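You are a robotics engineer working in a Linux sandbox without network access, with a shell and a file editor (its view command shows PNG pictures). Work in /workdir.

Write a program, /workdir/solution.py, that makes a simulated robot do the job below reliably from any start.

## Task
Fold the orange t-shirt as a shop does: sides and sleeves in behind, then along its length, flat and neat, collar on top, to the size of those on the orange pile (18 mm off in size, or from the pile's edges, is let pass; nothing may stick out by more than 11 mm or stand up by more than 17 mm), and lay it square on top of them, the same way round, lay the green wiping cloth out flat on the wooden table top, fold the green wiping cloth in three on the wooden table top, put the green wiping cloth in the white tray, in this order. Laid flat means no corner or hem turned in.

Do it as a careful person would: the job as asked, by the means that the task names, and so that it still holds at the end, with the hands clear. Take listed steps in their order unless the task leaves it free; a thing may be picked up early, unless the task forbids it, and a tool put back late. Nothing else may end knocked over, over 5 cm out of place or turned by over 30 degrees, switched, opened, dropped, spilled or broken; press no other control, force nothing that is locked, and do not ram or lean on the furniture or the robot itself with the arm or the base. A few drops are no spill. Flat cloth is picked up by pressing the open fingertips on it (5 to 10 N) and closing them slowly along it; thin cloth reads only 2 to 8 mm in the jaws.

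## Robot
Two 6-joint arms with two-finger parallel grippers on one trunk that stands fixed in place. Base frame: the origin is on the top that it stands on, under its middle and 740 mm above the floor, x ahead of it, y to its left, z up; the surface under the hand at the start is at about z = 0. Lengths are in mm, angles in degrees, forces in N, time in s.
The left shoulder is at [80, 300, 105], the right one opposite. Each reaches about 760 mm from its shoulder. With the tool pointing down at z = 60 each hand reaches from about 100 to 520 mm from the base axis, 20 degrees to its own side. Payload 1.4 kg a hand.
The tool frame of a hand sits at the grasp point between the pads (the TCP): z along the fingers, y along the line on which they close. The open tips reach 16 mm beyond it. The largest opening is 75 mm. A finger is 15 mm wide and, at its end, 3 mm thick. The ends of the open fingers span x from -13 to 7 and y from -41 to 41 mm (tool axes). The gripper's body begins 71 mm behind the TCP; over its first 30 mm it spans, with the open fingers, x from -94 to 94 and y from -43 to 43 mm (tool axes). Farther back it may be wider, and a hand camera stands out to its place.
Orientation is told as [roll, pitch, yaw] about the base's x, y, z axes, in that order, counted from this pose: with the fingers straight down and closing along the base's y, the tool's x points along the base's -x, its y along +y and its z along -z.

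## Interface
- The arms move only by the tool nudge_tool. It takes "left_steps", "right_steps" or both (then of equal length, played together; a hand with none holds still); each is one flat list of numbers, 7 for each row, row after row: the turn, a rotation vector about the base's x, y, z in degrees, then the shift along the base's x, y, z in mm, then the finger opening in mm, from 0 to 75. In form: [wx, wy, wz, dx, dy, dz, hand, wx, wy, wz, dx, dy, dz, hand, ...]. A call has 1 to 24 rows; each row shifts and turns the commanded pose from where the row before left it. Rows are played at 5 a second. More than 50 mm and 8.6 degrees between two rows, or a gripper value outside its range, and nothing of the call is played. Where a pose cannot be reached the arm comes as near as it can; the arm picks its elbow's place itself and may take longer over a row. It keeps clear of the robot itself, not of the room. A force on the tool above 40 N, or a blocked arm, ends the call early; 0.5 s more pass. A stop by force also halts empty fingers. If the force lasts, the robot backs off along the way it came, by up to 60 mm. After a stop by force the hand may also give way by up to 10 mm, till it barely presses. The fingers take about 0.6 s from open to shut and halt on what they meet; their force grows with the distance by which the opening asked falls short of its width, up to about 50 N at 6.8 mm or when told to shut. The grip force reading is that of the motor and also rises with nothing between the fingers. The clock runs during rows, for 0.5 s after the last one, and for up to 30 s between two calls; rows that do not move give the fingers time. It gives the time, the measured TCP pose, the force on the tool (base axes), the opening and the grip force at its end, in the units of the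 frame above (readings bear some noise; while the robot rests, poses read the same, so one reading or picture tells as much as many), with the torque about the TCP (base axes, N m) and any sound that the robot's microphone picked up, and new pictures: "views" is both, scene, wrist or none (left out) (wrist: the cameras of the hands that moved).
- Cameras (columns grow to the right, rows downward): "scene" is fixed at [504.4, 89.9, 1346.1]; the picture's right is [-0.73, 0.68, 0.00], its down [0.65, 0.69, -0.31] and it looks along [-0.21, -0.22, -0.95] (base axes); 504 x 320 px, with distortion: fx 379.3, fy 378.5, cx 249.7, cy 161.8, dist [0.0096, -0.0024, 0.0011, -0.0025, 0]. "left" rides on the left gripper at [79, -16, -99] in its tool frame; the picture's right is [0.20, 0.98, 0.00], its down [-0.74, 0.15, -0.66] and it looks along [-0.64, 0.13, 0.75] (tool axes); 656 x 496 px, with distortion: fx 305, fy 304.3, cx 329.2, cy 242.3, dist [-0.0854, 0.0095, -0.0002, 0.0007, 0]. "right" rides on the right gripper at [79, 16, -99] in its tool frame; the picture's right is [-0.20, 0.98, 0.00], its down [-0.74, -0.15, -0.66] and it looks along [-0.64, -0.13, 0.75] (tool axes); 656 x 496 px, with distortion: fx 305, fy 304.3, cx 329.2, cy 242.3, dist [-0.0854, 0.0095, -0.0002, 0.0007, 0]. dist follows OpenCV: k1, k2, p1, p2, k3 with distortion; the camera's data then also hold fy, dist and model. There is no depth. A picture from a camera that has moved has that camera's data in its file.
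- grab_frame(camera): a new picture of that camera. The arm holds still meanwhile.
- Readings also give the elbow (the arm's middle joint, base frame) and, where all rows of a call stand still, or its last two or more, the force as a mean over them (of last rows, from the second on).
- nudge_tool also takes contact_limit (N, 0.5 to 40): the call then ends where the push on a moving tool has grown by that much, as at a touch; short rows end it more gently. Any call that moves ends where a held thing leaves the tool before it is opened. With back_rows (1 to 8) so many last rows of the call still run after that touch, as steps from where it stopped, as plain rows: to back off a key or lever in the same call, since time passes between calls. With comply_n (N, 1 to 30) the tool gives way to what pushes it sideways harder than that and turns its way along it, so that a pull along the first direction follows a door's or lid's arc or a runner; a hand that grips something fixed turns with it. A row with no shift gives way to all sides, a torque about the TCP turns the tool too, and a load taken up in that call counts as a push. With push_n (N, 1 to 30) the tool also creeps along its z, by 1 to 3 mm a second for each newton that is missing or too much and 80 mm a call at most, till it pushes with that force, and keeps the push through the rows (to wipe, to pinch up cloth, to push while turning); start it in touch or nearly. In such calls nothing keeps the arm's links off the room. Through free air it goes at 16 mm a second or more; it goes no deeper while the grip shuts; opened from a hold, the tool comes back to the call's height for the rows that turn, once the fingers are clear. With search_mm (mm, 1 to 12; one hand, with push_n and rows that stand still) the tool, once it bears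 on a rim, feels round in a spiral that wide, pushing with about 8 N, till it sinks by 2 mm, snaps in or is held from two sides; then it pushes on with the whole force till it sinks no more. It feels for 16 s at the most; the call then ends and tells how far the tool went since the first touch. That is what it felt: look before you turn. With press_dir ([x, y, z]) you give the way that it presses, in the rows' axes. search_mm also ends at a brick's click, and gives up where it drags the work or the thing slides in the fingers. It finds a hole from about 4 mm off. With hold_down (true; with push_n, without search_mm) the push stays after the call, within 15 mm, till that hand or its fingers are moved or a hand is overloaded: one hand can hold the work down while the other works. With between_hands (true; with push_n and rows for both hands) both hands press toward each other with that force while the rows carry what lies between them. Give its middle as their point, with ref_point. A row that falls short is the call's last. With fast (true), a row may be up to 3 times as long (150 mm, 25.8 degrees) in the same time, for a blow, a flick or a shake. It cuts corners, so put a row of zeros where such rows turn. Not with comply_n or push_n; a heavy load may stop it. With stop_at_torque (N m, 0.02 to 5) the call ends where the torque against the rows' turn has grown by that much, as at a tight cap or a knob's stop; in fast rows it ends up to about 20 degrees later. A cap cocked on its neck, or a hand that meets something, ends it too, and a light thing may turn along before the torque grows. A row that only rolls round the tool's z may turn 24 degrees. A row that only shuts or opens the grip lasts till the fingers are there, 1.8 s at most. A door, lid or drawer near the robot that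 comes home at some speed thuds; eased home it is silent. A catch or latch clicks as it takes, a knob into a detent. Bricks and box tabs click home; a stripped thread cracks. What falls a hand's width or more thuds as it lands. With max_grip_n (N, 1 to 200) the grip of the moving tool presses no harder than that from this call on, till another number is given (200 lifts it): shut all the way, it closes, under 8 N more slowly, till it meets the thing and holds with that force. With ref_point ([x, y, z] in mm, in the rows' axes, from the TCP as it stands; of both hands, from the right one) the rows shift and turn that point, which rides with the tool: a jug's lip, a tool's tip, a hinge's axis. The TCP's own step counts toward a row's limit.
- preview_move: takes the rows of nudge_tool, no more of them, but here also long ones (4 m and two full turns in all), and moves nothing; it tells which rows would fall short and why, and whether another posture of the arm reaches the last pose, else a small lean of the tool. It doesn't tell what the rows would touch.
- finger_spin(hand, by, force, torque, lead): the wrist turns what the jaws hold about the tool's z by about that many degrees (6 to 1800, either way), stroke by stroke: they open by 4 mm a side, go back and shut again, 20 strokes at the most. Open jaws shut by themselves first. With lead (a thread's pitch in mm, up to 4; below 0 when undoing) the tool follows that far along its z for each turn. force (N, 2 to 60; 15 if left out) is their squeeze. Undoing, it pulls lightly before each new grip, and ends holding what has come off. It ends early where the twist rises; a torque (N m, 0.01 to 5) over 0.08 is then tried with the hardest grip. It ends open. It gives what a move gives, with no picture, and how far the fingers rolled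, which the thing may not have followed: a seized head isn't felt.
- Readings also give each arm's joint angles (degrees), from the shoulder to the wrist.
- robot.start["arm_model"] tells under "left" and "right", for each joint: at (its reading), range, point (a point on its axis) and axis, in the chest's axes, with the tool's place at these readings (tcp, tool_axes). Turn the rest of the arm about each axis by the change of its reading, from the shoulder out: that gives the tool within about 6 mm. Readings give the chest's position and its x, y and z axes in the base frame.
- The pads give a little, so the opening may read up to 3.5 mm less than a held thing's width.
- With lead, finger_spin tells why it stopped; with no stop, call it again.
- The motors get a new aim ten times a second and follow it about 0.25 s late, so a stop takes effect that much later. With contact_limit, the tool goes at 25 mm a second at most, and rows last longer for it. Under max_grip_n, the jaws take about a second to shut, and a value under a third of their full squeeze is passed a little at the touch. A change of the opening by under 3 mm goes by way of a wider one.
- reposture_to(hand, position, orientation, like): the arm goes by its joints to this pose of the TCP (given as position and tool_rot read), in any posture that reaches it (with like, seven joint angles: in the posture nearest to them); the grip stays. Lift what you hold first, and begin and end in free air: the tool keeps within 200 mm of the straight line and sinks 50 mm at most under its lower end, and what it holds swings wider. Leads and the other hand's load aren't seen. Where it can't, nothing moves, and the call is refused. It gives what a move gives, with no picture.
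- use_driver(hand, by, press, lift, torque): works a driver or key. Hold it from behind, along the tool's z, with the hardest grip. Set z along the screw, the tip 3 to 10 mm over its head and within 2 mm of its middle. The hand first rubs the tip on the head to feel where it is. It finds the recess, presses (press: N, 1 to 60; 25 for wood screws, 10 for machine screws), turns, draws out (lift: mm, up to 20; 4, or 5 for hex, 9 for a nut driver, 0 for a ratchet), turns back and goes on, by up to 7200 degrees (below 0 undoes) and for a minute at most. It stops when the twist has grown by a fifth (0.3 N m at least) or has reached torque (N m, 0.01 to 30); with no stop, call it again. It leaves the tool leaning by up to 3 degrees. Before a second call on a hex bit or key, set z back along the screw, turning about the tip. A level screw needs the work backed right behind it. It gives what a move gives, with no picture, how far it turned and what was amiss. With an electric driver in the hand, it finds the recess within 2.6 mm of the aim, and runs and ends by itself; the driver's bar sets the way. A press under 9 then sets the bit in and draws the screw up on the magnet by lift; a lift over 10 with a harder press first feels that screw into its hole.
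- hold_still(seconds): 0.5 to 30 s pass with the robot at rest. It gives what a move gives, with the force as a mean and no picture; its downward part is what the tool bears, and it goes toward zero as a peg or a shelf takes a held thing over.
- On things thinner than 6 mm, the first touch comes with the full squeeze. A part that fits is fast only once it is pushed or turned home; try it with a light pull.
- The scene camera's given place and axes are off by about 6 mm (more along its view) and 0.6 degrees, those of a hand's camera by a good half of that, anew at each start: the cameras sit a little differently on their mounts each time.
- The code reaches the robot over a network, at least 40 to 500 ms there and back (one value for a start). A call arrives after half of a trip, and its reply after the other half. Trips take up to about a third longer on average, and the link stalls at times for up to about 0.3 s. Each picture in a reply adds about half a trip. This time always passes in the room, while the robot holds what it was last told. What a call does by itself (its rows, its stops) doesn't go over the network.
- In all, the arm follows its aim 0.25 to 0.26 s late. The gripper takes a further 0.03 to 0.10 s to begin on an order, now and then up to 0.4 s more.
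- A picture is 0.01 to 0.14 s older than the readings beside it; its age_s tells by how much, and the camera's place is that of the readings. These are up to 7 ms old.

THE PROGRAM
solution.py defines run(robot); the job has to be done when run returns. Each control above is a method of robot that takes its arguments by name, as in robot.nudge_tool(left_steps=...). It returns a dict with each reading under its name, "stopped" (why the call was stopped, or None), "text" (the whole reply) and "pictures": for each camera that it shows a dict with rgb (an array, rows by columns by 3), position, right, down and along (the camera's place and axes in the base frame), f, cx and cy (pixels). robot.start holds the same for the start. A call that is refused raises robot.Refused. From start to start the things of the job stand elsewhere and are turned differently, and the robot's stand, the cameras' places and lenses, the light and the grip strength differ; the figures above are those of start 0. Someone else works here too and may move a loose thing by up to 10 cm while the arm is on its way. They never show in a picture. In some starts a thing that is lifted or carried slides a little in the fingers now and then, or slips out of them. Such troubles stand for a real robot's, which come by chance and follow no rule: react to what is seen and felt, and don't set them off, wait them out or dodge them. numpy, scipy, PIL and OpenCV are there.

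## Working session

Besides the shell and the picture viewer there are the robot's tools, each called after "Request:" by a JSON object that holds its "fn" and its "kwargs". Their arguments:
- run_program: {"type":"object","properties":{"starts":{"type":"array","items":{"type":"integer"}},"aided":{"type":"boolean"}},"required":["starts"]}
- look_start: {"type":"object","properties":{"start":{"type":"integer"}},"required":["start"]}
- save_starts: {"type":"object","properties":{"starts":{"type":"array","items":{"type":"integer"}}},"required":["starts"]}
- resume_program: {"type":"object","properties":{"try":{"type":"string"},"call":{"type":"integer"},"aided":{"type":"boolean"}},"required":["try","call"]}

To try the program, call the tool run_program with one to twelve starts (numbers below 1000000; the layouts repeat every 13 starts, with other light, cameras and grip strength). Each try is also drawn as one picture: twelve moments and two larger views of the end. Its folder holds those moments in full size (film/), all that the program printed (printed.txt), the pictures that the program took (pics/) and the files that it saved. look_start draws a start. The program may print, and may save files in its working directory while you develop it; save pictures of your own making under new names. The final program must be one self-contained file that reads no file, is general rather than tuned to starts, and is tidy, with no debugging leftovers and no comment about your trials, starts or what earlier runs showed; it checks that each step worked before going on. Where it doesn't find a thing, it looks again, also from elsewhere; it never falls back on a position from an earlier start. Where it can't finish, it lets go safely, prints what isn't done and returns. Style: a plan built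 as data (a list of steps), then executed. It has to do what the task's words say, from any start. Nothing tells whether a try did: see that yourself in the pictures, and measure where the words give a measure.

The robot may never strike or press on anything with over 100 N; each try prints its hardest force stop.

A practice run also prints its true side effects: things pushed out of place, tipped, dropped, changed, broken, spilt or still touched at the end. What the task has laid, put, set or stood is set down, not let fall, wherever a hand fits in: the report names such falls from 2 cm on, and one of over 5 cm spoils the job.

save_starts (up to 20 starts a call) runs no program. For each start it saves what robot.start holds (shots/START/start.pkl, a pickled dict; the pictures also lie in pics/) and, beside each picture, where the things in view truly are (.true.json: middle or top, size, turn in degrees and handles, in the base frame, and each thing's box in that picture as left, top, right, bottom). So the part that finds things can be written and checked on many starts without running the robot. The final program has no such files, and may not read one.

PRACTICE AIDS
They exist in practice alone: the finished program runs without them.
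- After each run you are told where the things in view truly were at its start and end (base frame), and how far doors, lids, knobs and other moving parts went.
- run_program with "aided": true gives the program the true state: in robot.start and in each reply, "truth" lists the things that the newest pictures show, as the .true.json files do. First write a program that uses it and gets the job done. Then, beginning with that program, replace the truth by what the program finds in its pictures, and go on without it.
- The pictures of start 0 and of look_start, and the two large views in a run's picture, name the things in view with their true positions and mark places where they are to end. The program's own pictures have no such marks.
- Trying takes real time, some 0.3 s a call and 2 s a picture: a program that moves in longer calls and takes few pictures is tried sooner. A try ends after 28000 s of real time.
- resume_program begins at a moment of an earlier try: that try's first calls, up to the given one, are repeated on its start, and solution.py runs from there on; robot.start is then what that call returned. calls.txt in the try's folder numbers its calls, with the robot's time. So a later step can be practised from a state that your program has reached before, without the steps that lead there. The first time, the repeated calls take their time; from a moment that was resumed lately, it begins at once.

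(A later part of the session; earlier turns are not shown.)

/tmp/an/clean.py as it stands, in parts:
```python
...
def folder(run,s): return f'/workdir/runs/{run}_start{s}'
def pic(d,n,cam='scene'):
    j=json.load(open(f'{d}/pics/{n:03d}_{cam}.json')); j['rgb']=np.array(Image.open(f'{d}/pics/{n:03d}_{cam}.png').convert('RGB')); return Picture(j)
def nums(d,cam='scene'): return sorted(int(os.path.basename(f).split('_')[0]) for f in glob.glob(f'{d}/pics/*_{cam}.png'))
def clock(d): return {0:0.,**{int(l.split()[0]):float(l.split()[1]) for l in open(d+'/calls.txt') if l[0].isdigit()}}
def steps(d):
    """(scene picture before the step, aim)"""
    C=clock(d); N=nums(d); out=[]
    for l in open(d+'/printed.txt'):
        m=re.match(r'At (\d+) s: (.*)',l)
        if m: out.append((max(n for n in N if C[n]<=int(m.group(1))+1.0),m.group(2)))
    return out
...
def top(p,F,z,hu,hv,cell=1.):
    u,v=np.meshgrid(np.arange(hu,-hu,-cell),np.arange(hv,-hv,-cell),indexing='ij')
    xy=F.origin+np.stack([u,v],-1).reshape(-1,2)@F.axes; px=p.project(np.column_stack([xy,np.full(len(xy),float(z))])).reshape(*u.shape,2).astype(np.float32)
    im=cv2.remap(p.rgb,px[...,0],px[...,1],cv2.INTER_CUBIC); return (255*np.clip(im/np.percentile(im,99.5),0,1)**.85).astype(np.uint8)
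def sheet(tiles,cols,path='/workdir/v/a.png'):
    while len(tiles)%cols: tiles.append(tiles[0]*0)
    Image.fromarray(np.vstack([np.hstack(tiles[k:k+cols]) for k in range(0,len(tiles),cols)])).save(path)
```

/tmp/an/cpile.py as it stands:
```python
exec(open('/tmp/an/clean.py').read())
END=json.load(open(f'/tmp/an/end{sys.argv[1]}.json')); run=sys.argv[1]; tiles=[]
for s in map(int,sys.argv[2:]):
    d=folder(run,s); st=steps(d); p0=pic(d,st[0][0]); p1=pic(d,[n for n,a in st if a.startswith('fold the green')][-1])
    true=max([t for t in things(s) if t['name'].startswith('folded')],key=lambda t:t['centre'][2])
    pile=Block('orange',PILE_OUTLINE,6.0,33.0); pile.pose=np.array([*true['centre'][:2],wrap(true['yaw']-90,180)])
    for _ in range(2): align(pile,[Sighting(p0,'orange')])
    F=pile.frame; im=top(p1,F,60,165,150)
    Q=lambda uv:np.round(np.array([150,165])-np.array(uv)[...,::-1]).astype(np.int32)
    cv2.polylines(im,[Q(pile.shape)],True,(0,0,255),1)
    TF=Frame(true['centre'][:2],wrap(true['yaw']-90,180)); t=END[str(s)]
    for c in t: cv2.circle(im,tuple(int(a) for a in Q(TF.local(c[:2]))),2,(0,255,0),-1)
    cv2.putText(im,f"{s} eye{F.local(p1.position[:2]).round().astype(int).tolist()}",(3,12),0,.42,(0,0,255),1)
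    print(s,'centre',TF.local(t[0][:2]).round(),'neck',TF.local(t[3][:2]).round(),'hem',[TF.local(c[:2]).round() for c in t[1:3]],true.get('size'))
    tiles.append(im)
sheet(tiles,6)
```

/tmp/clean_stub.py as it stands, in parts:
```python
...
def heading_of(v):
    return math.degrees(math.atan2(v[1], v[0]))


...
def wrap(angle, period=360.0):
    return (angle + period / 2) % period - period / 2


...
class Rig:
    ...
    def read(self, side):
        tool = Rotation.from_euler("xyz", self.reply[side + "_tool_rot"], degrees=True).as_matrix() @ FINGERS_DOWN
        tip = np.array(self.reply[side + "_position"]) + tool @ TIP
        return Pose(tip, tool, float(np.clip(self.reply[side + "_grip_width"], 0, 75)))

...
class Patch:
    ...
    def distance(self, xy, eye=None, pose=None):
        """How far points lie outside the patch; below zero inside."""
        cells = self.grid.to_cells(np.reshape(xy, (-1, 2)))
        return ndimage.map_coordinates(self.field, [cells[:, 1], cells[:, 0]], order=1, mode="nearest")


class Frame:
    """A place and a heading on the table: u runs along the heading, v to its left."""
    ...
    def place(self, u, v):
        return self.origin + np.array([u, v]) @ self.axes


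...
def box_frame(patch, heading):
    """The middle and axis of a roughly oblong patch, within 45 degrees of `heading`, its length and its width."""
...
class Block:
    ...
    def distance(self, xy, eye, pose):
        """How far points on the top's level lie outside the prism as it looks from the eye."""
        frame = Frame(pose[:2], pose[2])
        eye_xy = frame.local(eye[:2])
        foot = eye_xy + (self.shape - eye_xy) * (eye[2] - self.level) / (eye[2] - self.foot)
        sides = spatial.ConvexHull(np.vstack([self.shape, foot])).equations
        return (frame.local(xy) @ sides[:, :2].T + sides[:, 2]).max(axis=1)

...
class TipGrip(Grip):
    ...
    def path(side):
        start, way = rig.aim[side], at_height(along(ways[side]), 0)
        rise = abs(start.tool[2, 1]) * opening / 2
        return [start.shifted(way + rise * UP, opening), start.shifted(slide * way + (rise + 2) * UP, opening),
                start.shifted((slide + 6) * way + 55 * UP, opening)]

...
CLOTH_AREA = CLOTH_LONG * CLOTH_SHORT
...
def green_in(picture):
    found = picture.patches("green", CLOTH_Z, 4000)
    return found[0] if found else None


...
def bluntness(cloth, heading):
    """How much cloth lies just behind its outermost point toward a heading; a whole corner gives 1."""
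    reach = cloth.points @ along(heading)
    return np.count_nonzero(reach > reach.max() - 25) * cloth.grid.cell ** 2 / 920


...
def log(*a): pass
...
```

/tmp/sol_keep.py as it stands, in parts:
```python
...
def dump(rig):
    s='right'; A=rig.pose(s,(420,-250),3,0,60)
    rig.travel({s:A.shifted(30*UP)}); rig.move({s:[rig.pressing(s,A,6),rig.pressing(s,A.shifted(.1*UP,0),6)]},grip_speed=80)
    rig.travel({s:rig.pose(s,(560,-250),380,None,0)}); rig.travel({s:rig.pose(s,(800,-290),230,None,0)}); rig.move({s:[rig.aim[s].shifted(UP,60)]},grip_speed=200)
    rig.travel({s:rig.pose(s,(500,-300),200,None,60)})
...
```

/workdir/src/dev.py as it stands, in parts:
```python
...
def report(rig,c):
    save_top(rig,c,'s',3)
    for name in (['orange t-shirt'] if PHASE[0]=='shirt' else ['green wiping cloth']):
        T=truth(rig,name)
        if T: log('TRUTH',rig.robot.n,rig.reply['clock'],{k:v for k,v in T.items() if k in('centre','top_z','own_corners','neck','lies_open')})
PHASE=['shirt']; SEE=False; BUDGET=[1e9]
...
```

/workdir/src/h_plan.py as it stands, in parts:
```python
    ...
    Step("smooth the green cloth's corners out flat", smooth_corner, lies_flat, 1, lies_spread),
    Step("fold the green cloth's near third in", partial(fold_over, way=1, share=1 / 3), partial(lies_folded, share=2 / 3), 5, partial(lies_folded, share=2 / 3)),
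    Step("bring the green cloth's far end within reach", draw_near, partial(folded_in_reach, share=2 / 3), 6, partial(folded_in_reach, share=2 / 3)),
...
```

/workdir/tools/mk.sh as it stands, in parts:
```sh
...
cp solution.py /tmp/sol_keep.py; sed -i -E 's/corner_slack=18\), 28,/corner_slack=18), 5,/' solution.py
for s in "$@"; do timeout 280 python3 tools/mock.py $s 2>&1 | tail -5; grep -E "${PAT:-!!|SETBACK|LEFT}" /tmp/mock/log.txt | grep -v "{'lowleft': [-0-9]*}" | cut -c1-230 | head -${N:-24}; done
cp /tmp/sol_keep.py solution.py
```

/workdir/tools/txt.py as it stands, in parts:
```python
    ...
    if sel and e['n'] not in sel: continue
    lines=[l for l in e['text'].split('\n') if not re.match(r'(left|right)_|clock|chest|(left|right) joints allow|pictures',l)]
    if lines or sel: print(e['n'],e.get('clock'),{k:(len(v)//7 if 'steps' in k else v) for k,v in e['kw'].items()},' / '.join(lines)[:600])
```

View /workdir/v/a.png

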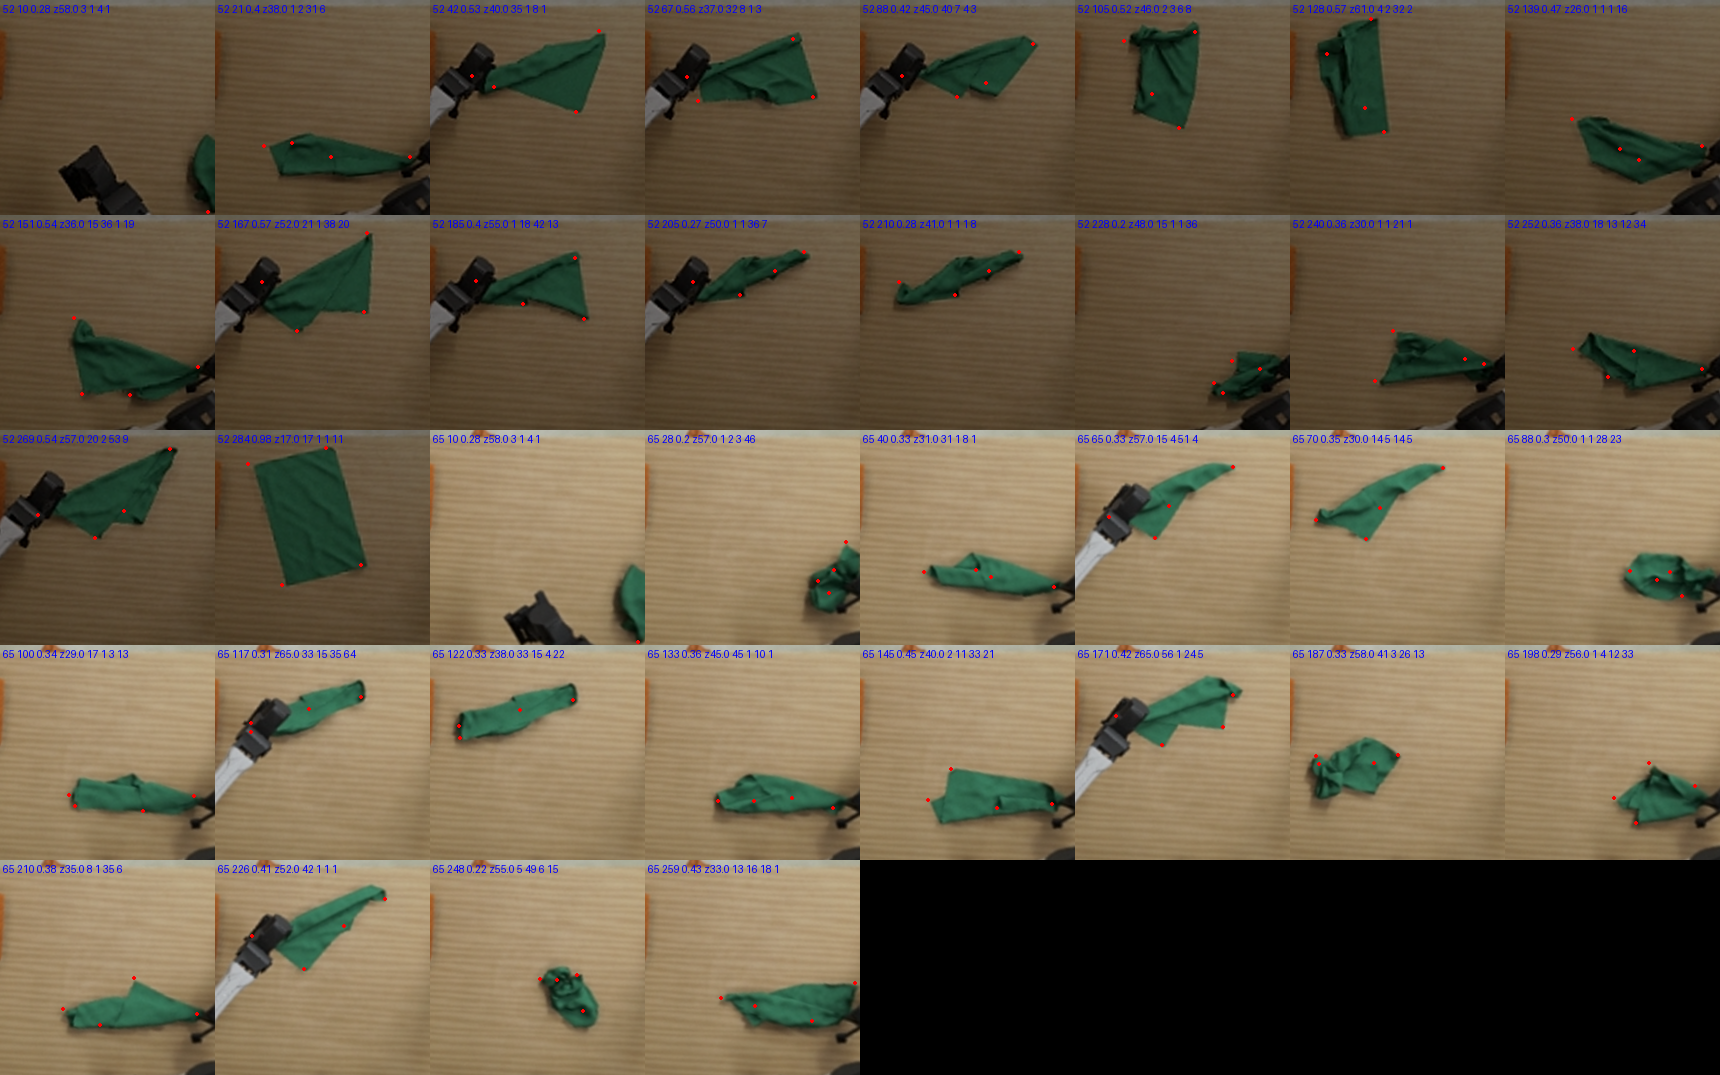

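```bash
cd /workdir && d=runs/039_start100; tail -4 $d/calls.txt; ls $d/pics | grep png | sort -n | tail -4; ls $d/pics | grep png | sort -n | head -14 | tr '\n' ' '; echo; grep grab $d/calls.txt | head -12 | tr '\n' ';'; echo; ls $d/pics | grep -c png; grep -c grab $d/calls.txt; grep -v "nudge\|grab" $d/calls.txt
```

```text
697 1159.0 s nudge_tool
698 1159.2 s grab_frame
699 1161.2 s nudge_tool
700 1161.4 s grab_frame
723_left.png
724_right.png
735_scene.png
737_scene.png
000_left.png 000_right.png 000_scene.png 002_scene.png 004_right.png 012_scene.png 014_scene.png 020_scene.png 022_right.png 030_scene.png 032_scene.png 038_scene.png 043_scene.png 045_left.png 
2 2.2 s grab_frame;4 6.0 s grab_frame;10 16.5 s grab_frame;12 17.8 s grab_frame;17 25.2 s grab_frame;19 29.1 s grab_frame;25 39.5 s grab_frame;27 40.8 s grab_frame;32 47.6 s grab_frame;36 57.8 s grab_frame;38 61.5 s grab_frame;39 62.0 s grab_frame;
138
135
192 335.7 s reposture_to
193 336.6 s reposture_to
393 662.6 s reposture_to
394 663.6 s reposture_to
```

```bash
cd /workdir && python3 - <<'E'
p='/tmp/an/clean.py'; s=open(p).read()
a=s.index('def clock(d)'); b=s.index('def steps')
s=s[:a]+'''def clock(d):
    N=sorted(int(os.path.basename(f).split('_')[0]) for f in glob.glob(f'{d}/pics/*.png'))[3:]
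    T=[float(l.split()[1]) for l in open(d+'/calls.txt') if 'grab' in l]; assert len(N)==len(T)
    return {0:0.,**dict(zip(N,T))}
'''+s[b:]
open(p,'w').write(s)
E
python3 /tmp/an/cpile.py 039 $(seq 100 111)
```

```text
100 centre [ 3. -5.] neck [-117.   -5.] hem [array([-101.,  -75.]), array([-109.,   65.])] [215.0, 244.0, 21.0]
101 centre [6. 2.] neck [-115.   -8.] hem [array([-97., -74.]), array([-112.,   75.])] [215.0, 244.0, 21.0]
102 centre [10. -5.] neck [-109.   -0.] hem [array([-98., -81.]), array([-98.,  75.])] [215.0, 244.0, 21.0]
103 centre [20. -9.] neck [-93.  -7.] hem [array([-99., -64.]), array([-88.,  20.])] [215.0, 244.0, 21.0]
104 centre [ 7. -9.] neck [-112.  -17.] hem [array([-109.,  -73.]), array([-99.,  71.])] [215.0, 244.0, 21.0]
105 centre [6. 1.] neck [-114.   -0.] hem [array([-100.,  -69.]), array([-101.,   77.])] [215.0, 244.0, 21.0]
106 centre [20.  9.] neck [-92.  -7.] hem [array([-90., -63.]), array([-96.,  86.])] [215.0, 244.0, 21.0]
107 centre [ 4. -3.] neck [-113.    8.] hem [array([-110.,  -74.]), array([-105.,   81.])] [215.0, 244.0, 21.0]
108 centre [24.  8.] neck [-83.  -0.] hem [array([-104.,  -54.]), array([-96.,  92.])] [215.0, 244.0, 21.0]
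109 centre [12.  3.] neck [-105.   -4.] hem [array([-100.,  -70.]), array([-94.,  91.])] [215.0, 244.0, 21.0]
110 centre [11.  2.] neck [-112.   -6.] hem [array([-101.,  -58.]), array([-98.,  85.])] [215.0, 244.0, 21.0]
111 centre [20. -5.] neck [-91. -12.] hem [array([-103.,  -74.]), array([-84.,  42.])] [215.0, 244.0, 21.0]
```

View /workdir/v/a.png

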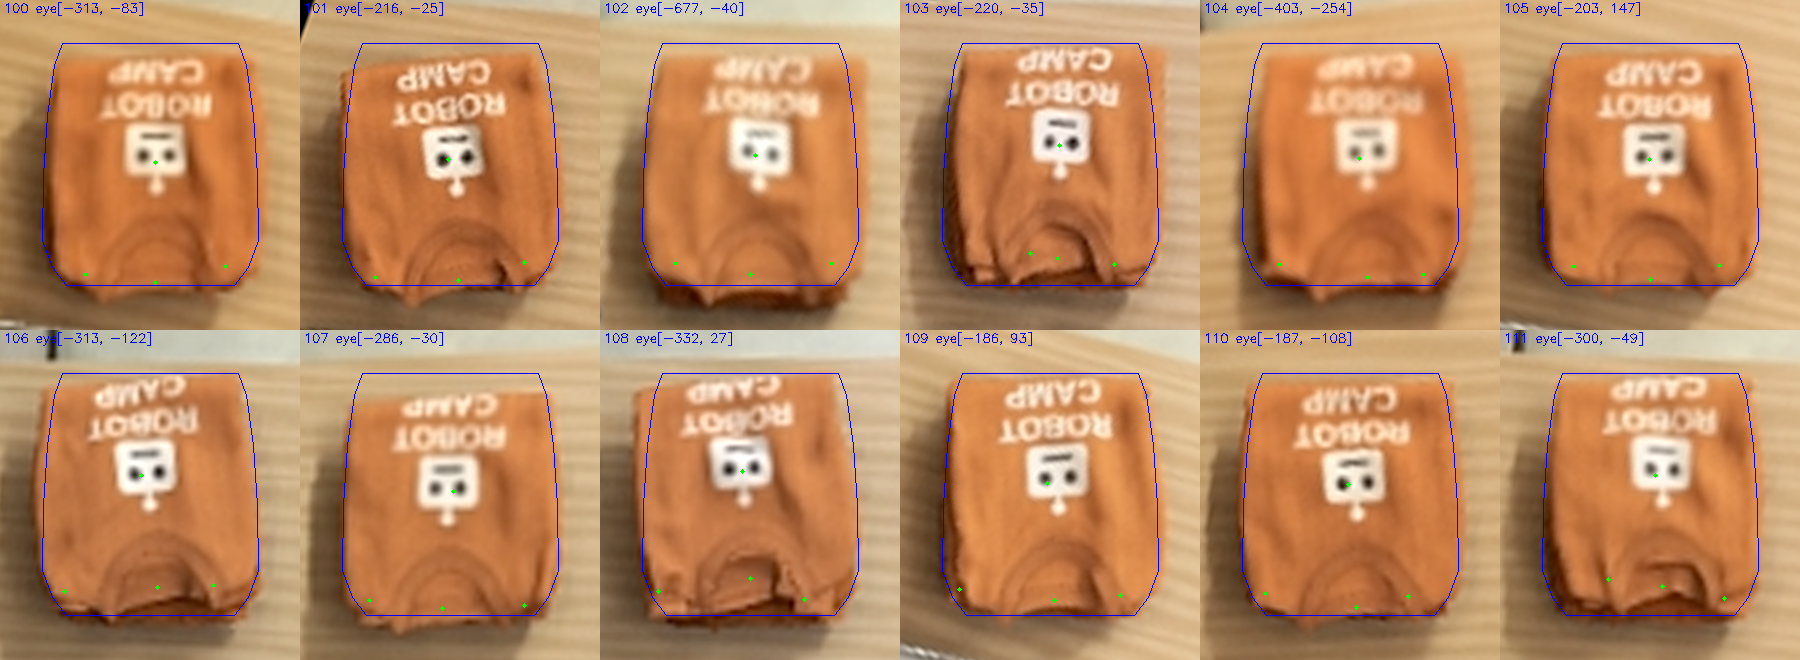

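```bash
cd /workdir && cat > /tmp/an/cgreen.py <<'E'
exec(open('/tmp/an/clean.py').read())
run=sys.argv[1]; tiles=[]
for s in map(int,sys.argv[2:]):
    d=folder(run,s); st=steps(d); N=nums(d)
    k1=max(k for k,(n,a) in enumerate(st) if 'near third' in a)
    k3=min(k for k,(n,a) in enumerate(st) if a.startswith('put'))
    row=[]
    for n,tag,hu in ((st[k1][0],'flat',215),(st[k1+1][0],'one',150),(st[k3][0],'two',90)):
        p=pic(d,n); c=green_in(p); F,l,w=box_frame(c,8)
        gaps=c.distance([F.place(u*l/2,v*w/2) for u in(-1,1) for v in(-1,1)])
        print(s,tag,n,round(l),round(w),'fill',round(c.area/l/w,2),'gaps',gaps.round(),end=' | ')
        im=top(p,F,4,hu,145,1.0); cv2.putText(im,f'{s} {tag}',(3,12),0,.45,(0,0,255),1); row.append(im)
    print()
    tiles.append(np.vstack(row))
sheet(tiles,6)
E
python3 /tmp/an/cgreen.py 039 $(seq 100 105); cp v/a.png v/b.png; python3 /tmp/an/cgreen.py 039 $(seq 106 111)
```

```text
100 flat 650 379 245 fill 0.99 gaps [ 7.  5.  5. 14.] | 100 one 671 248 246 fill 1.0 gaps [ 4.  5.  6. 14.] | 100 two 687 125 250 fill 0.99 gaps [5. 7. 6. 6.] | 
101 flat 346 381 249 fill 0.99 gaps [17.  6.  4. 15.] | 101 one 359 251 250 fill 0.99 gaps [11.  5.  5. 13.] | 101 two 384 127 255 fill 0.97 gaps [10. 10.  6.  6.] | 
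102 flat 336 386 253 fill 1.0 gaps [ 5. 11.  8.  6.] | 102 one 357 238 253 fill 1.0 gaps [3. 4. 8. 5.] | 102 two 384 120 258 fill 0.96 gaps [4. 9. 9. 7.] | 
103 flat 573 379 248 fill 0.99 gaps [ 7. 17.  5. 13.] | 103 one 586 237 250 fill 0.99 gaps [ 2.  3.  8. 13.] | 103 two 609 121 253 fill 0.96 gaps [ 3.  4.  3. 13.] | 
104 flat 184 379 245 fill 0.99 gaps [ 6. 13. 13.  7.] | 104 one 222 240 245 fill 0.98 gaps [12.  5. 12.  6.] | 104 two 247 127 247 fill 0.96 gaps [10.  6.  7.  6.] | 
105 flat 241 382 249 fill 0.99 gaps [11.  5.  5. 20.] | 105 one 254 253 250 fill 0.98 gaps [ 8.  4.  6. 21.] | 105 two 271 126 252 fill 0.96 gaps [ 9.  8. 10.  5.] | 
106 flat 738 383 245 fill 0.98 gaps [ 8. 23.  7.  5.] | 106 one 758 253 249 fill 1.0 gaps [4. 8. 5. 5.] | 106 two 805 129 255 fill 0.96 gaps [10.  8.  6. 13.] | 
107 flat 428 380 246 fill 1.0 gaps [ 5.  4.  5. 19.] | 107 one 451 249 248 fill 0.96 gaps [ 6. 23.  5. 19.] | 107 two 468 125 249 fill 0.94 gaps [ 4. 14.  4. 11.] | 
108 flat 242 379 248 fill 1.0 gaps [ 8. 13.  7.  8.] | 108 one 264 253 251 fill 0.97 gaps [ 6. 20.  8.  9.] | 108 two 305 126 259 fill 0.95 gaps [ 9. 20.  5. 10.] | 
109 flat 225 385 250 fill 1.0 gaps [9. 5. 7. 6.] | 109 one 262 237 250 fill 0.98 gaps [ 3. 14.  6.  5.] | 109 two 287 117 261 fill 0.94 gaps [17. 14.  8.  7.] | 
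110 flat 199 381 250 fill 0.99 gaps [ 7. 17. 12.  6.] | 110 one 212 238 252 fill 0.98 gaps [ 4. 12. 13.  7.] | 110 two 229 116 253 fill 0.97 gaps [4. 8. 3. 7.] | 
111 flat 385 386 248 fill 0.98 gaps [ 8. 14. 14.  7.] | 111 one 404 255 252 fill 0.98 gaps [ 5. 17. 13.  7.] | 111 two 435 132 261 fill 0.93 gaps [17. 21.  6. 11.] | 
```

View /workdir/v/b.png

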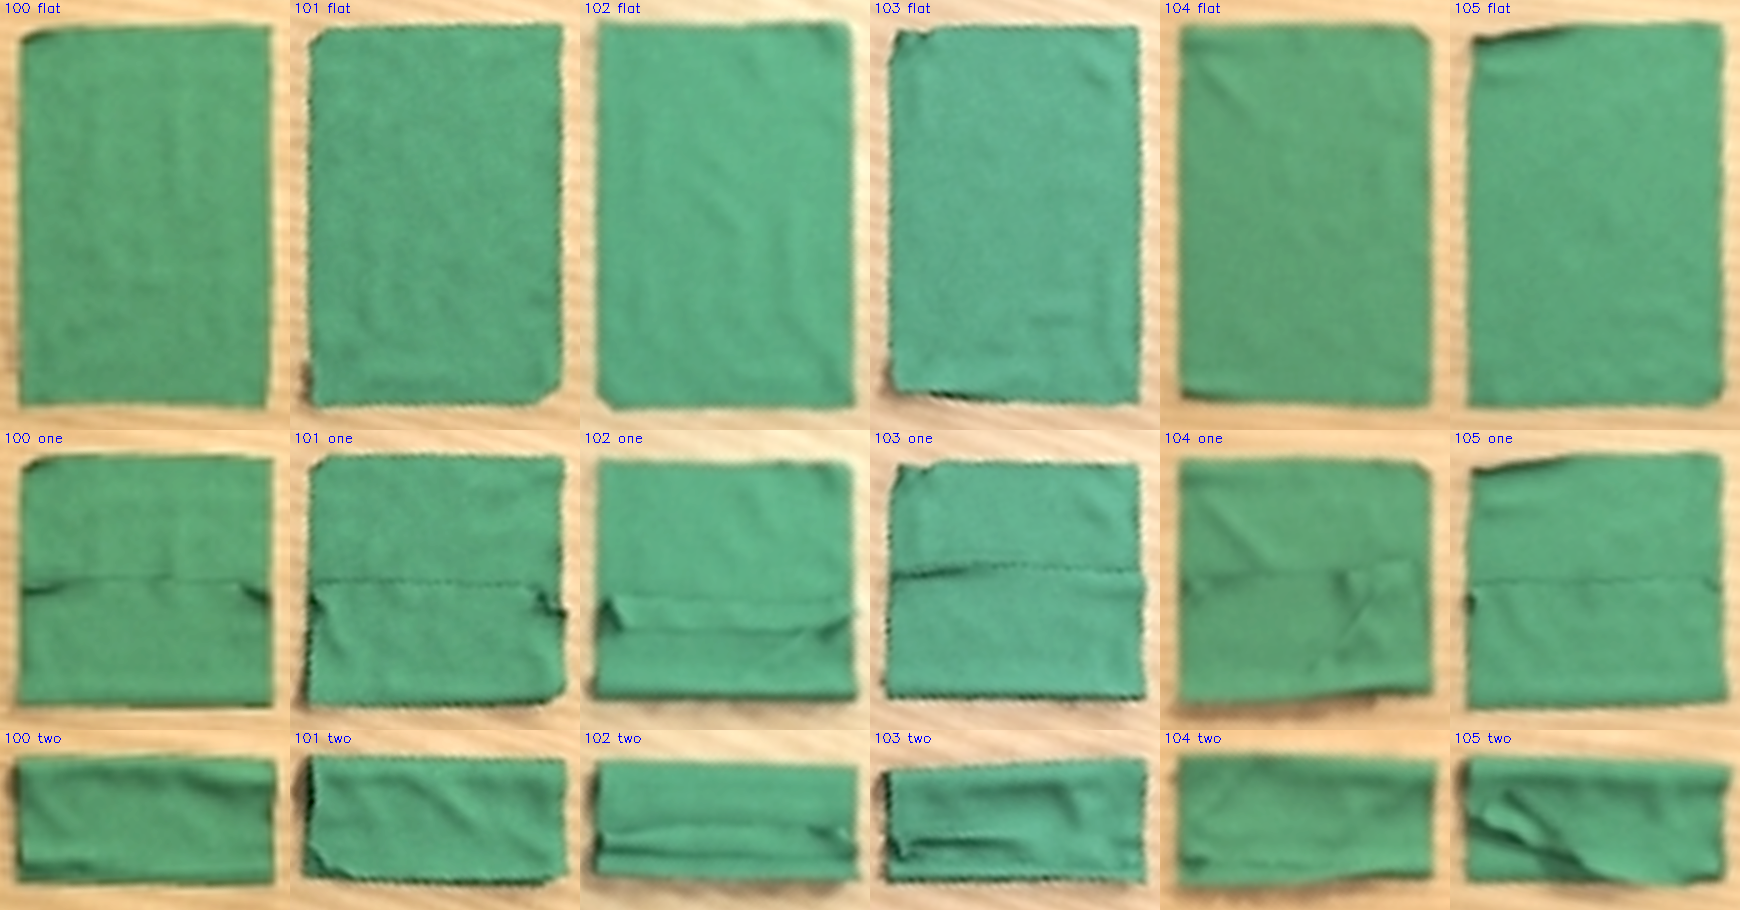

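View /workdir/v/a.png

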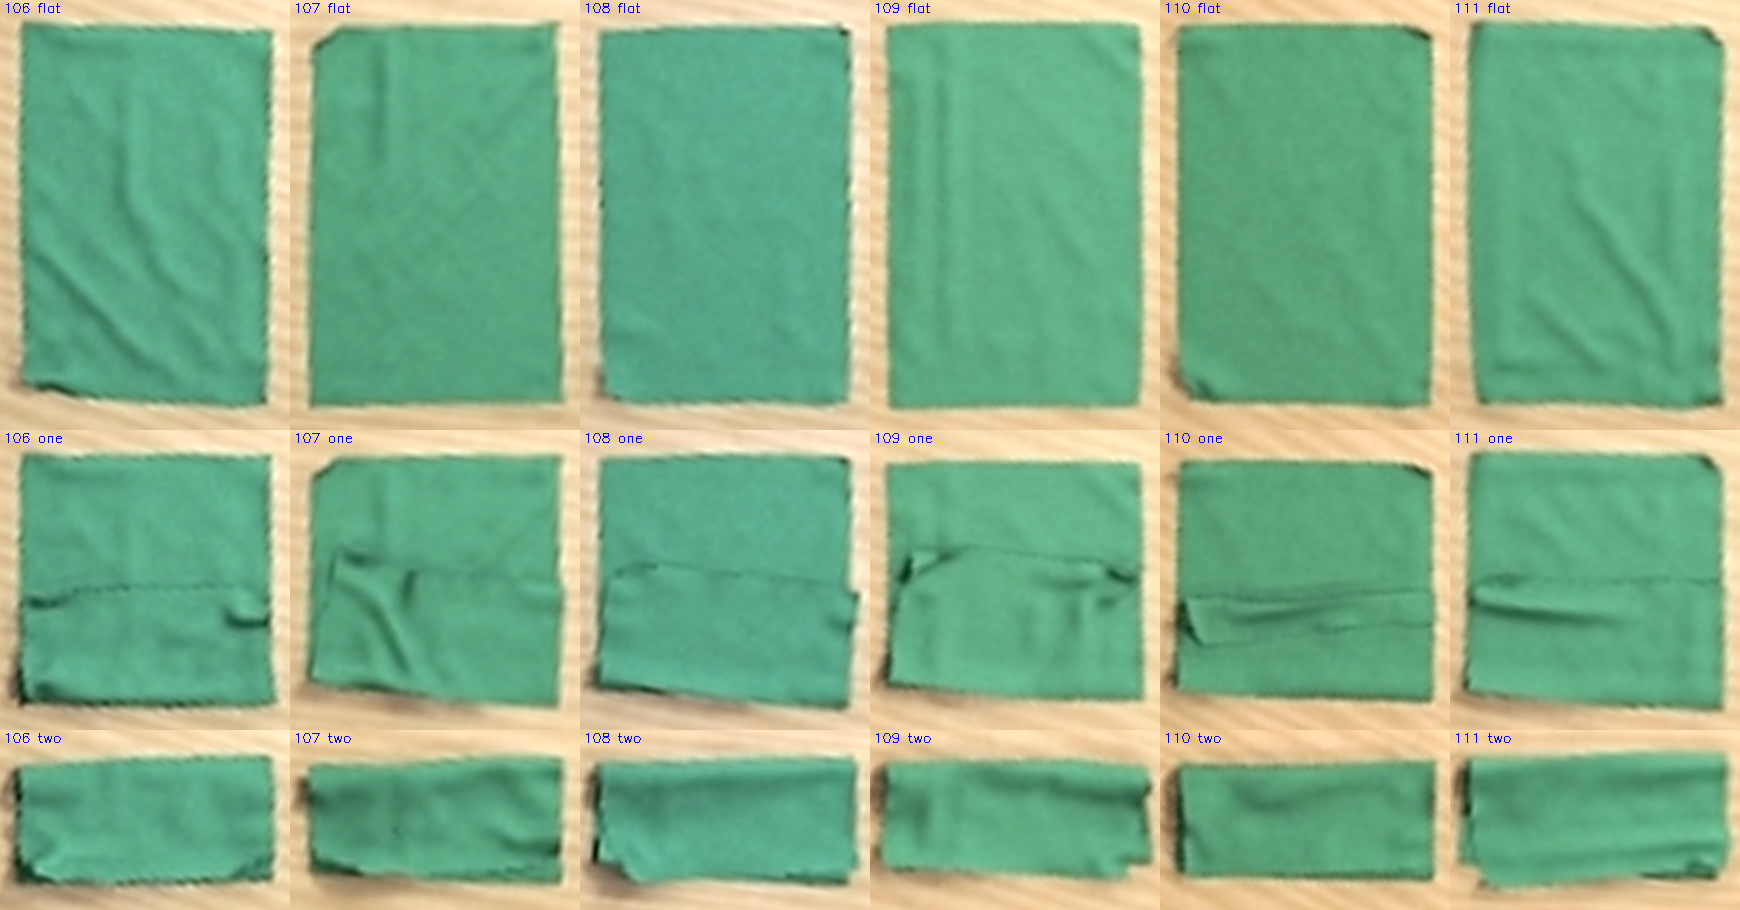

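```bash
cd /workdir && cat > /tmp/an/ears.py <<'E'
exec(open('/tmp/an/clean.py').read())
import ast
rows=[]
for d in sorted(glob.glob('/workdir/runs/03[5678]_start*')):
    if not os.path.exists(d+'/log.txt'): continue
    T=open(d+'/log.txt').read().split('ROUND',1)
    if len(T)<2: continue
    last=None; var='30'; miss=''; seq=[]
    for l in T[1].splitlines():
        if l.startswith('VAR'): var=l.split()[1]
        elif l.startswith('STEP'): last='sm' if 'smooth' in l else None; miss=''; v=var
        elif l.startswith('MISS'): miss+=''.join(x[0] for x in re.findall('left|right',l))
        elif l.startswith('way'): last=('+' if l.split()[1]=='1' else '-')+('k' if not l.endswith("['left', 'right']") else '')
        elif l.startswith('TRUTH') and last and 'own_corners' in l:
            t=ast.literal_eval(l[l.index('{'):]); C=np.array(t['own_corners']); c=np.array(t['centre'])
            if t['lies_open']>0.93 and C[:,2].max()<40 and np.linalg.norm(C[:,:2]-c[:2],axis=1).min()>120:
                a=np.degrees(np.arctan2(*(C[:,:2]-c[:2]).T[::-1]))-8
                o=[np.argmin(np.abs(wrap(a-k))) for k in (33,-33,147,-147)]
                short=225.8-np.linalg.norm(C[o,:2]-c[:2],axis=1)
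                rows.append((d[-12:],last,v,miss,short,C[o,2])); 
                seq.append(f"{last}{v[:2]}{miss}:"+','.join(f"{s:.0f}/{z:.0f}" for s,z in zip(short,C[o,2])))
                last=None
    if seq and d[-12:].lstrip('/')[:3] in('037','038'): print(d.split('/')[-1].replace('_start',' '),'  '.join(seq))
for way in ('+','-','+k','sm'):
  for v in ('30','21','16'):
    R=[r for r in rows if r[1]==way and r[2][:2]==v]
    if R: print(way,v,len(R),'clean share FL FR NL NR',np.mean([r[4]<6 for r in R],axis=0)*100,'<13',np.mean([r[4]<13 for r in R],axis=0)*100,'all',np.mean([(r[4]<6).all() for r in R]).round(2),np.mean([(r[4]<13).all() for r in R]).round(2))
E
python3 /tmp/an/ears.py
```

```text
037 38 -30:21/1,2/13,-2/7,11/7  sm30:21/1,2/13,-2/6,12/1  sm30:21/1,2/13,-2/6,11/1  sm30:20/1,2/12,-2/6,12/1  +30:-6/1,23/20,22/17,-2/4  -30:-3/1,13/21,4/17,3/4
037 39 +k30:16/6,-2/4,42/1,-8/1  -30r:35/12,-5/7,3/4,-1/1  sm30:19/21,-4/7,1/3,-1/1  sm30:22/21,-4/7,1/3,-1/1  sm30:20/21,-3/7,0/2,-0/1  -30:31/20,1/16,-1/1,7/1  sm30:19/23,3/17,-1/1,7/1  sm30:17/23,3/17,-4/1,7/1  sm30:18/23,3/17,-4/1,7/1  -30:30/20,-2/11,13/1,6/1  sm30:10/22,-1/11,12/1,6/1
037 40 -30:-9/1,5/12,1/4,-4/8
037 41 +k30:-4/2,14/9,11/8,-2/10  +30:-1/1,18/12,12/7,3/15  -30:-2/1,13/10,20/7,0/13  sm30:-2/1,13/10,15/2,1/14
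037 43 -30:-1/8,23/14,-5/1,-4/4  sm30:1/7,21/16,-4/1,-4/4  +30:36/22,-1/1,6/24,3/1  -30:32/24,-3/1,1/12,16/1  sm30:32/24,-3/1,1/12,21/1  sm30:21/24,-2/1,1/10,21/1
037 44 +k30:33/39,22/18,13/20,-6/1  +k30:-4/2,0/1,5/1,-6/1  -30:-3/4,-1/1,2/1,3/2
037 47 +k30:45/20,-2/6,1/12,-2/1  -30r:33/19,2/1,10/1,15/1  -30:29/17,-5/1,2/1,7/1
037 49 -30:3/1,-1/3,-4/8,27/1  sm30:4/1,-2/3,-3/8,28/1  sm30:4/1,-2/3,-3/8,32/1  sm30:4/1,-2/3,-3/8,31/1  -30:-6/5,23/16,2/5,-3/1
037 50 +k30ll:-0/9,18/13,19/1,-3/15  -30:-5/8,10/13,16/1,-2/9
037 55 +k30rl:-1/3,17/12,14/1,-1/1  +30:18/11,4/-20,-4/1,23/1  -30:25/20,-4/9,1/4,19/1  sm30:17/20,-4/10,1/4,19/1
037 59 -30l:7/16,-6/1,13/1,22/4  -30:18/7,21/1,-2/1,-7/7  sm30:19/1,22/1,-2/1,-7/7
038 54 -21r:4/13,11/11,1/1,-4/6  -16lrlrr:8/11,-2/1,9/1,-2/1
038 56 -16:40/5,5/13,-3/2,-5/7  -21:24/5,19/1,7/17,-5/1
038 57 -21l:-3/9,19/1,8/1,-1/13  -16rrr:17/23,-6/1,-5/1,25/17
038 60 -16:-3/2,-4/1,8/1,-3/9  -21l:-1/9,-4/1,-0/8,-4/3
038 68 -16ll:-6/6,13/19,-3/4,-3/1
038 73 +16r:8/15,-0/-1,25/1,-5/1  -16:-2/9,12/9,11/10,-3/11
038 78 -21r:-6/1,11/10,2/4,-2/3  -16r:25/1,22/19,3/5,-2/2  -21l:1/8,-1/1,8/15,4/1  -16:45/1,15/16,4/2,-1/3
038 81 -16lll:33/22,-2/6,2/1,-3/3
038 94 -21:1/13,-6/1,-3/1,9/1  -16r:-6/8,12/12,3/1,-2/1
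+ 30 4 clean share FL FR NL NR [50. 50. 25. 75.] <13 [50. 50. 75. 75.] all 0.0 0.0
+ 16 1 clean share FL FR NL NR [  0. 100.   0. 100.] <13 [100. 100.   0. 100.] all 0.0 0.0
- 30 18 clean share FL FR NL NR [44.4 66.7 72.2 55.6] <13 [50.  77.8 83.3 72.2] all 0.11 0.11
- 21 7 clean share FL FR NL NR [85.7 42.9 57.1 85.7] <13 [ 85.7  71.4 100.  100. ] all 0.14 0.71
- 16 10 clean share FL FR NL NR [40. 50. 70. 90.] <13 [ 50.  70. 100.  90.] all 0.0 0.4
+k 30 7 clean share FL FR NL NR [ 57.1  42.9  28.6 100. ] <13 [ 57.1  42.9  57.1 100. ] all 0.14 0.14
sm 30 20 clean share FL FR NL NR [25. 85. 90. 40.] <13 [35. 90. 95. 70.] all 0.0 0.1
```

```bash
cd /workdir && cat > /tmp/an/cal.py <<'E'
exec(open('/tmp/an/clean.py').read())
import ast
rows=[]
for d in sorted(glob.glob('/workdir/runs/03[78]_start*')):
    T=open(d+'/log.txt').read().split('ROUND',1)
    if len(T)<2: continue
    try: C0=clock(d)
    except AssertionError: print('skip',d); continue
    N=nums(d); prev=None
    for l in T[1].splitlines():
        if l.startswith('TRUTH') and 'own_corners' in l:
            t=ast.literal_eval(l[l.index('{'):]); C=np.array(t['own_corners']); c=np.array(t['centre'])
            if t['lies_open']>0.93 and C[:,2].max()<40 and np.linalg.norm(C[:,:2]-c[:2],axis=1).min()>120:
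                n=min(N,key=lambda n:abs(C0[n]-float(l.split()[2]))); p=pic(d,n); g=green_in(p)
                if g is None or g.area<.88*CLOTH_AREA: continue
                F,L,W=box_frame(g,8)
                a=np.degrees(np.arctan2(*(C[:,:2]-c[:2]).T[::-1]))-F.heading
                for (u,v) in ((1,1),(1,-1),(-1,1),(-1,-1)):
                    k=np.argmin(np.abs(wrap(a-heading_of((189*u,123*v)))))
                    short=229-np.linalg.norm(C[k,:2]-c[:2]); gap=g.distance([F.place(u*L/2,v*W/2)])[0]
                    rows.append((short,C[k,2],gap,bluntness(g,F.heading+heading_of((u,v))),d,n,u,v))
pickle.dump(rows,open('/tmp/an/cal.pkl','wb'))
R=np.array([r[:4] for r in rows]); print(len(R))
for lo,hi in ((-9,3),(3,7),(7,12),(12,17),(17,23),(23,30),(30,60)):
    m=(R[:,0]>=lo)&(R[:,0]<hi); print(lo,hi,m.sum(),'z',np.percentile(R[m,1],[10,50,90]),'gap',np.percentile(R[m,2],[5,25,50,75,95]),'blunt',100*np.percentile(R[m,3],[5,25,50,75,95]))
E
python3 /tmp/an/cal.py
cat > /tmp/an/seq.py <<'E'
exec(open('/tmp/an/clean.py').read())
run=sys.argv[1]
for s in map(int,sys.argv[2:]):
    d=folder(run,s); out=[]
    for n,a in steps(d):
        if 'green' not in a or a.startswith(('put','bring')) or 'far' in a: continue
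        g=green_in(pic(d,n))
        if g is None: continue
        sp=g.area/CLOTH_AREA; F,L,W=box_frame(g,8)
        gaps=g.distance([F.place(u*L/2,v*W/2) for u in(1,-1) for v in(1,-1)])
        out.append((f'({sp:.2f})' if sp<.88 else f"[{L:.0f} "+','.join(f'{x:.0f}' for x in gaps)+']')+a[0])
    print(s,' '.join(out))
E
python3 /tmp/an/seq.py 039 $(seq 100 111)
```

```text
304
-9 3 119 z [1. 2. 9.] gap [3.8 5.2 6.7 7.5 9.3] blunt [ 89.1  97.4 103.  106.1 111.3]
3 7 54 z [ 1.   5.  14.7] gap [ 6.1  8.9 10.7 12.  16. ] blunt [ 87.2 100.1 108.  113.5 132.1]
7 12 29 z [ 1.   1.  15.2] gap [ 5.3  9.7 11.6 13.3 17.6] blunt [105.  110.4 115.2 129.6 141.5]
12 17 27 z [ 1.   9.  20.4] gap [10.1 11.6 16.  18.8 21.3] blunt [103.6 118.9 130.  149.1 173.1]
17 23 28 z [ 1.  8. 23.] gap [ 8.4 12.7 15.4 19.5 24. ] blunt [101.9 124.9 133.  149.5 176.5]
23 30 26 z [ 1.   6.  20.5] gap [10.6 16.2 17.  20.  25.8] blunt [113.2 137.5 140.4 147.8 176.1]
30 60 21 z [ 1.  5. 24.] gap [21.7 23.1 26.1 29.7 33.2] blunt [139.6 147.4 174.3 190.  213.5]
100 (0.24)l (0.77)l [382 6,10,14,7]f (0.28)l (0.73)l (0.60)l (0.70)l (0.78)l (0.78)l [347 7,4,14,27]l [377 13,5,8,24]s [377 13,4,9,27]l [383 7,64,20,5]l [347 7,4,8,12]l [379 14,5,5,7]f
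101 (0.26)l (0.18)l (0.53)l [347 18,6,10,4]l [350 10,12,23,2]l [358 15,4,9,14]l [381 15,4,6,17]f
102 (0.29)l (0.61)l (0.71)l [386 17,10,7,10]l [385 15,16,11,6]s [385 15,19,11,6]l [383 13,13,9,19]l [383 5,9,12,6]l [386 6,8,11,5]f
103 (0.22)l (0.80)l [350 2,41,6,6]l [365 5,20,8,5]l [382 4,5,5,19]l [380 8,17,6,5]l (0.27)l (0.79)l [383 9,5,5,15]l (0.29)l [262 8,20,30,3]l (0.80)l [377 21,7,13,6]s [377 29,8,11,5]l [379 7,7,23,6]l [380 18,3,5,9]l [379 13,5,17,7]f
104 (0.24)l (0.85)l [379 7,13,13,6]f
105 (0.26)l (0.82)l [377 30,13,7,4]s [375 28,13,7,4]l [380 30,7,6,13]l [382 20,5,5,11]f
106 (0.25)l (0.75)l (0.20)l [351 6,8,10,13]l [348 5,9,17,12]l [345 5,7,16,13]l [346 19,1,21,7]l [349 6,5,11,12]l [344 7,5,10,15]l [349 7,4,22,6]l [348 8,6,8,14]l [342 7,7,10,15]l [348 8,8,24,3]l (0.60)l (0.81)l [383 22,6,7,16]l [375 22,3,28,9]s [376 23,4,27,8]l (0.87)l (0.86)l [383 5,7,23,8]f
107 (0.20)l (0.80)l [375 3,15,6,15]l [377 37,9,6,6]l (0.87)l [379 6,6,6,8]f (0.25)l (0.82)l [380 22,5,4,6]s [380 19,5,4,5]f
108 (0.26)l (0.76)l (0.86)l [347 8,3,4,6]l [348 8,5,10,10]l [379 8,7,13,8]f
109 (0.25)l [385 9,9,4,7]l [385 6,7,5,9]f
110 (0.28)l [350 15,4,12,6]l [381 6,12,17,7]f
111 (0.26)l (0.67)l (0.38)l (0.86)l [354 14,10,9,5]l [386 7,14,14,8]f
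```

```bash
cd /workdir && cat > /tmp/an/cseq.py <<'E'
exec(open('/tmp/an/clean.py').read())
run=sys.argv[1]; tiles=[]
for a in sys.argv[2:]:
    s,r=a.split(':'); lo,hi=map(int,r.split('-')); d=folder(run,s)
    L=[(n,a) for n,a in steps(d) if 'green' in a and not a.startswith(('put','bring')) and 'far' not in a]
    for k,(n,a) in list(enumerate(L))[lo:hi+1]:
        im=top(pic(d,n),Frame((450,-260),0),4,260,190,2.0); cv2.putText(im,f'{s} {k} {a[0]}',(3,12),0,.45,(0,0,255),1); tiles.append(im)
sheet(tiles,9)
E
python3 /tmp/an/cseq.py 039 106:3-12 101:3-6 108:2-5 103:1-5 100:8-12
```

```text
(no output)
```

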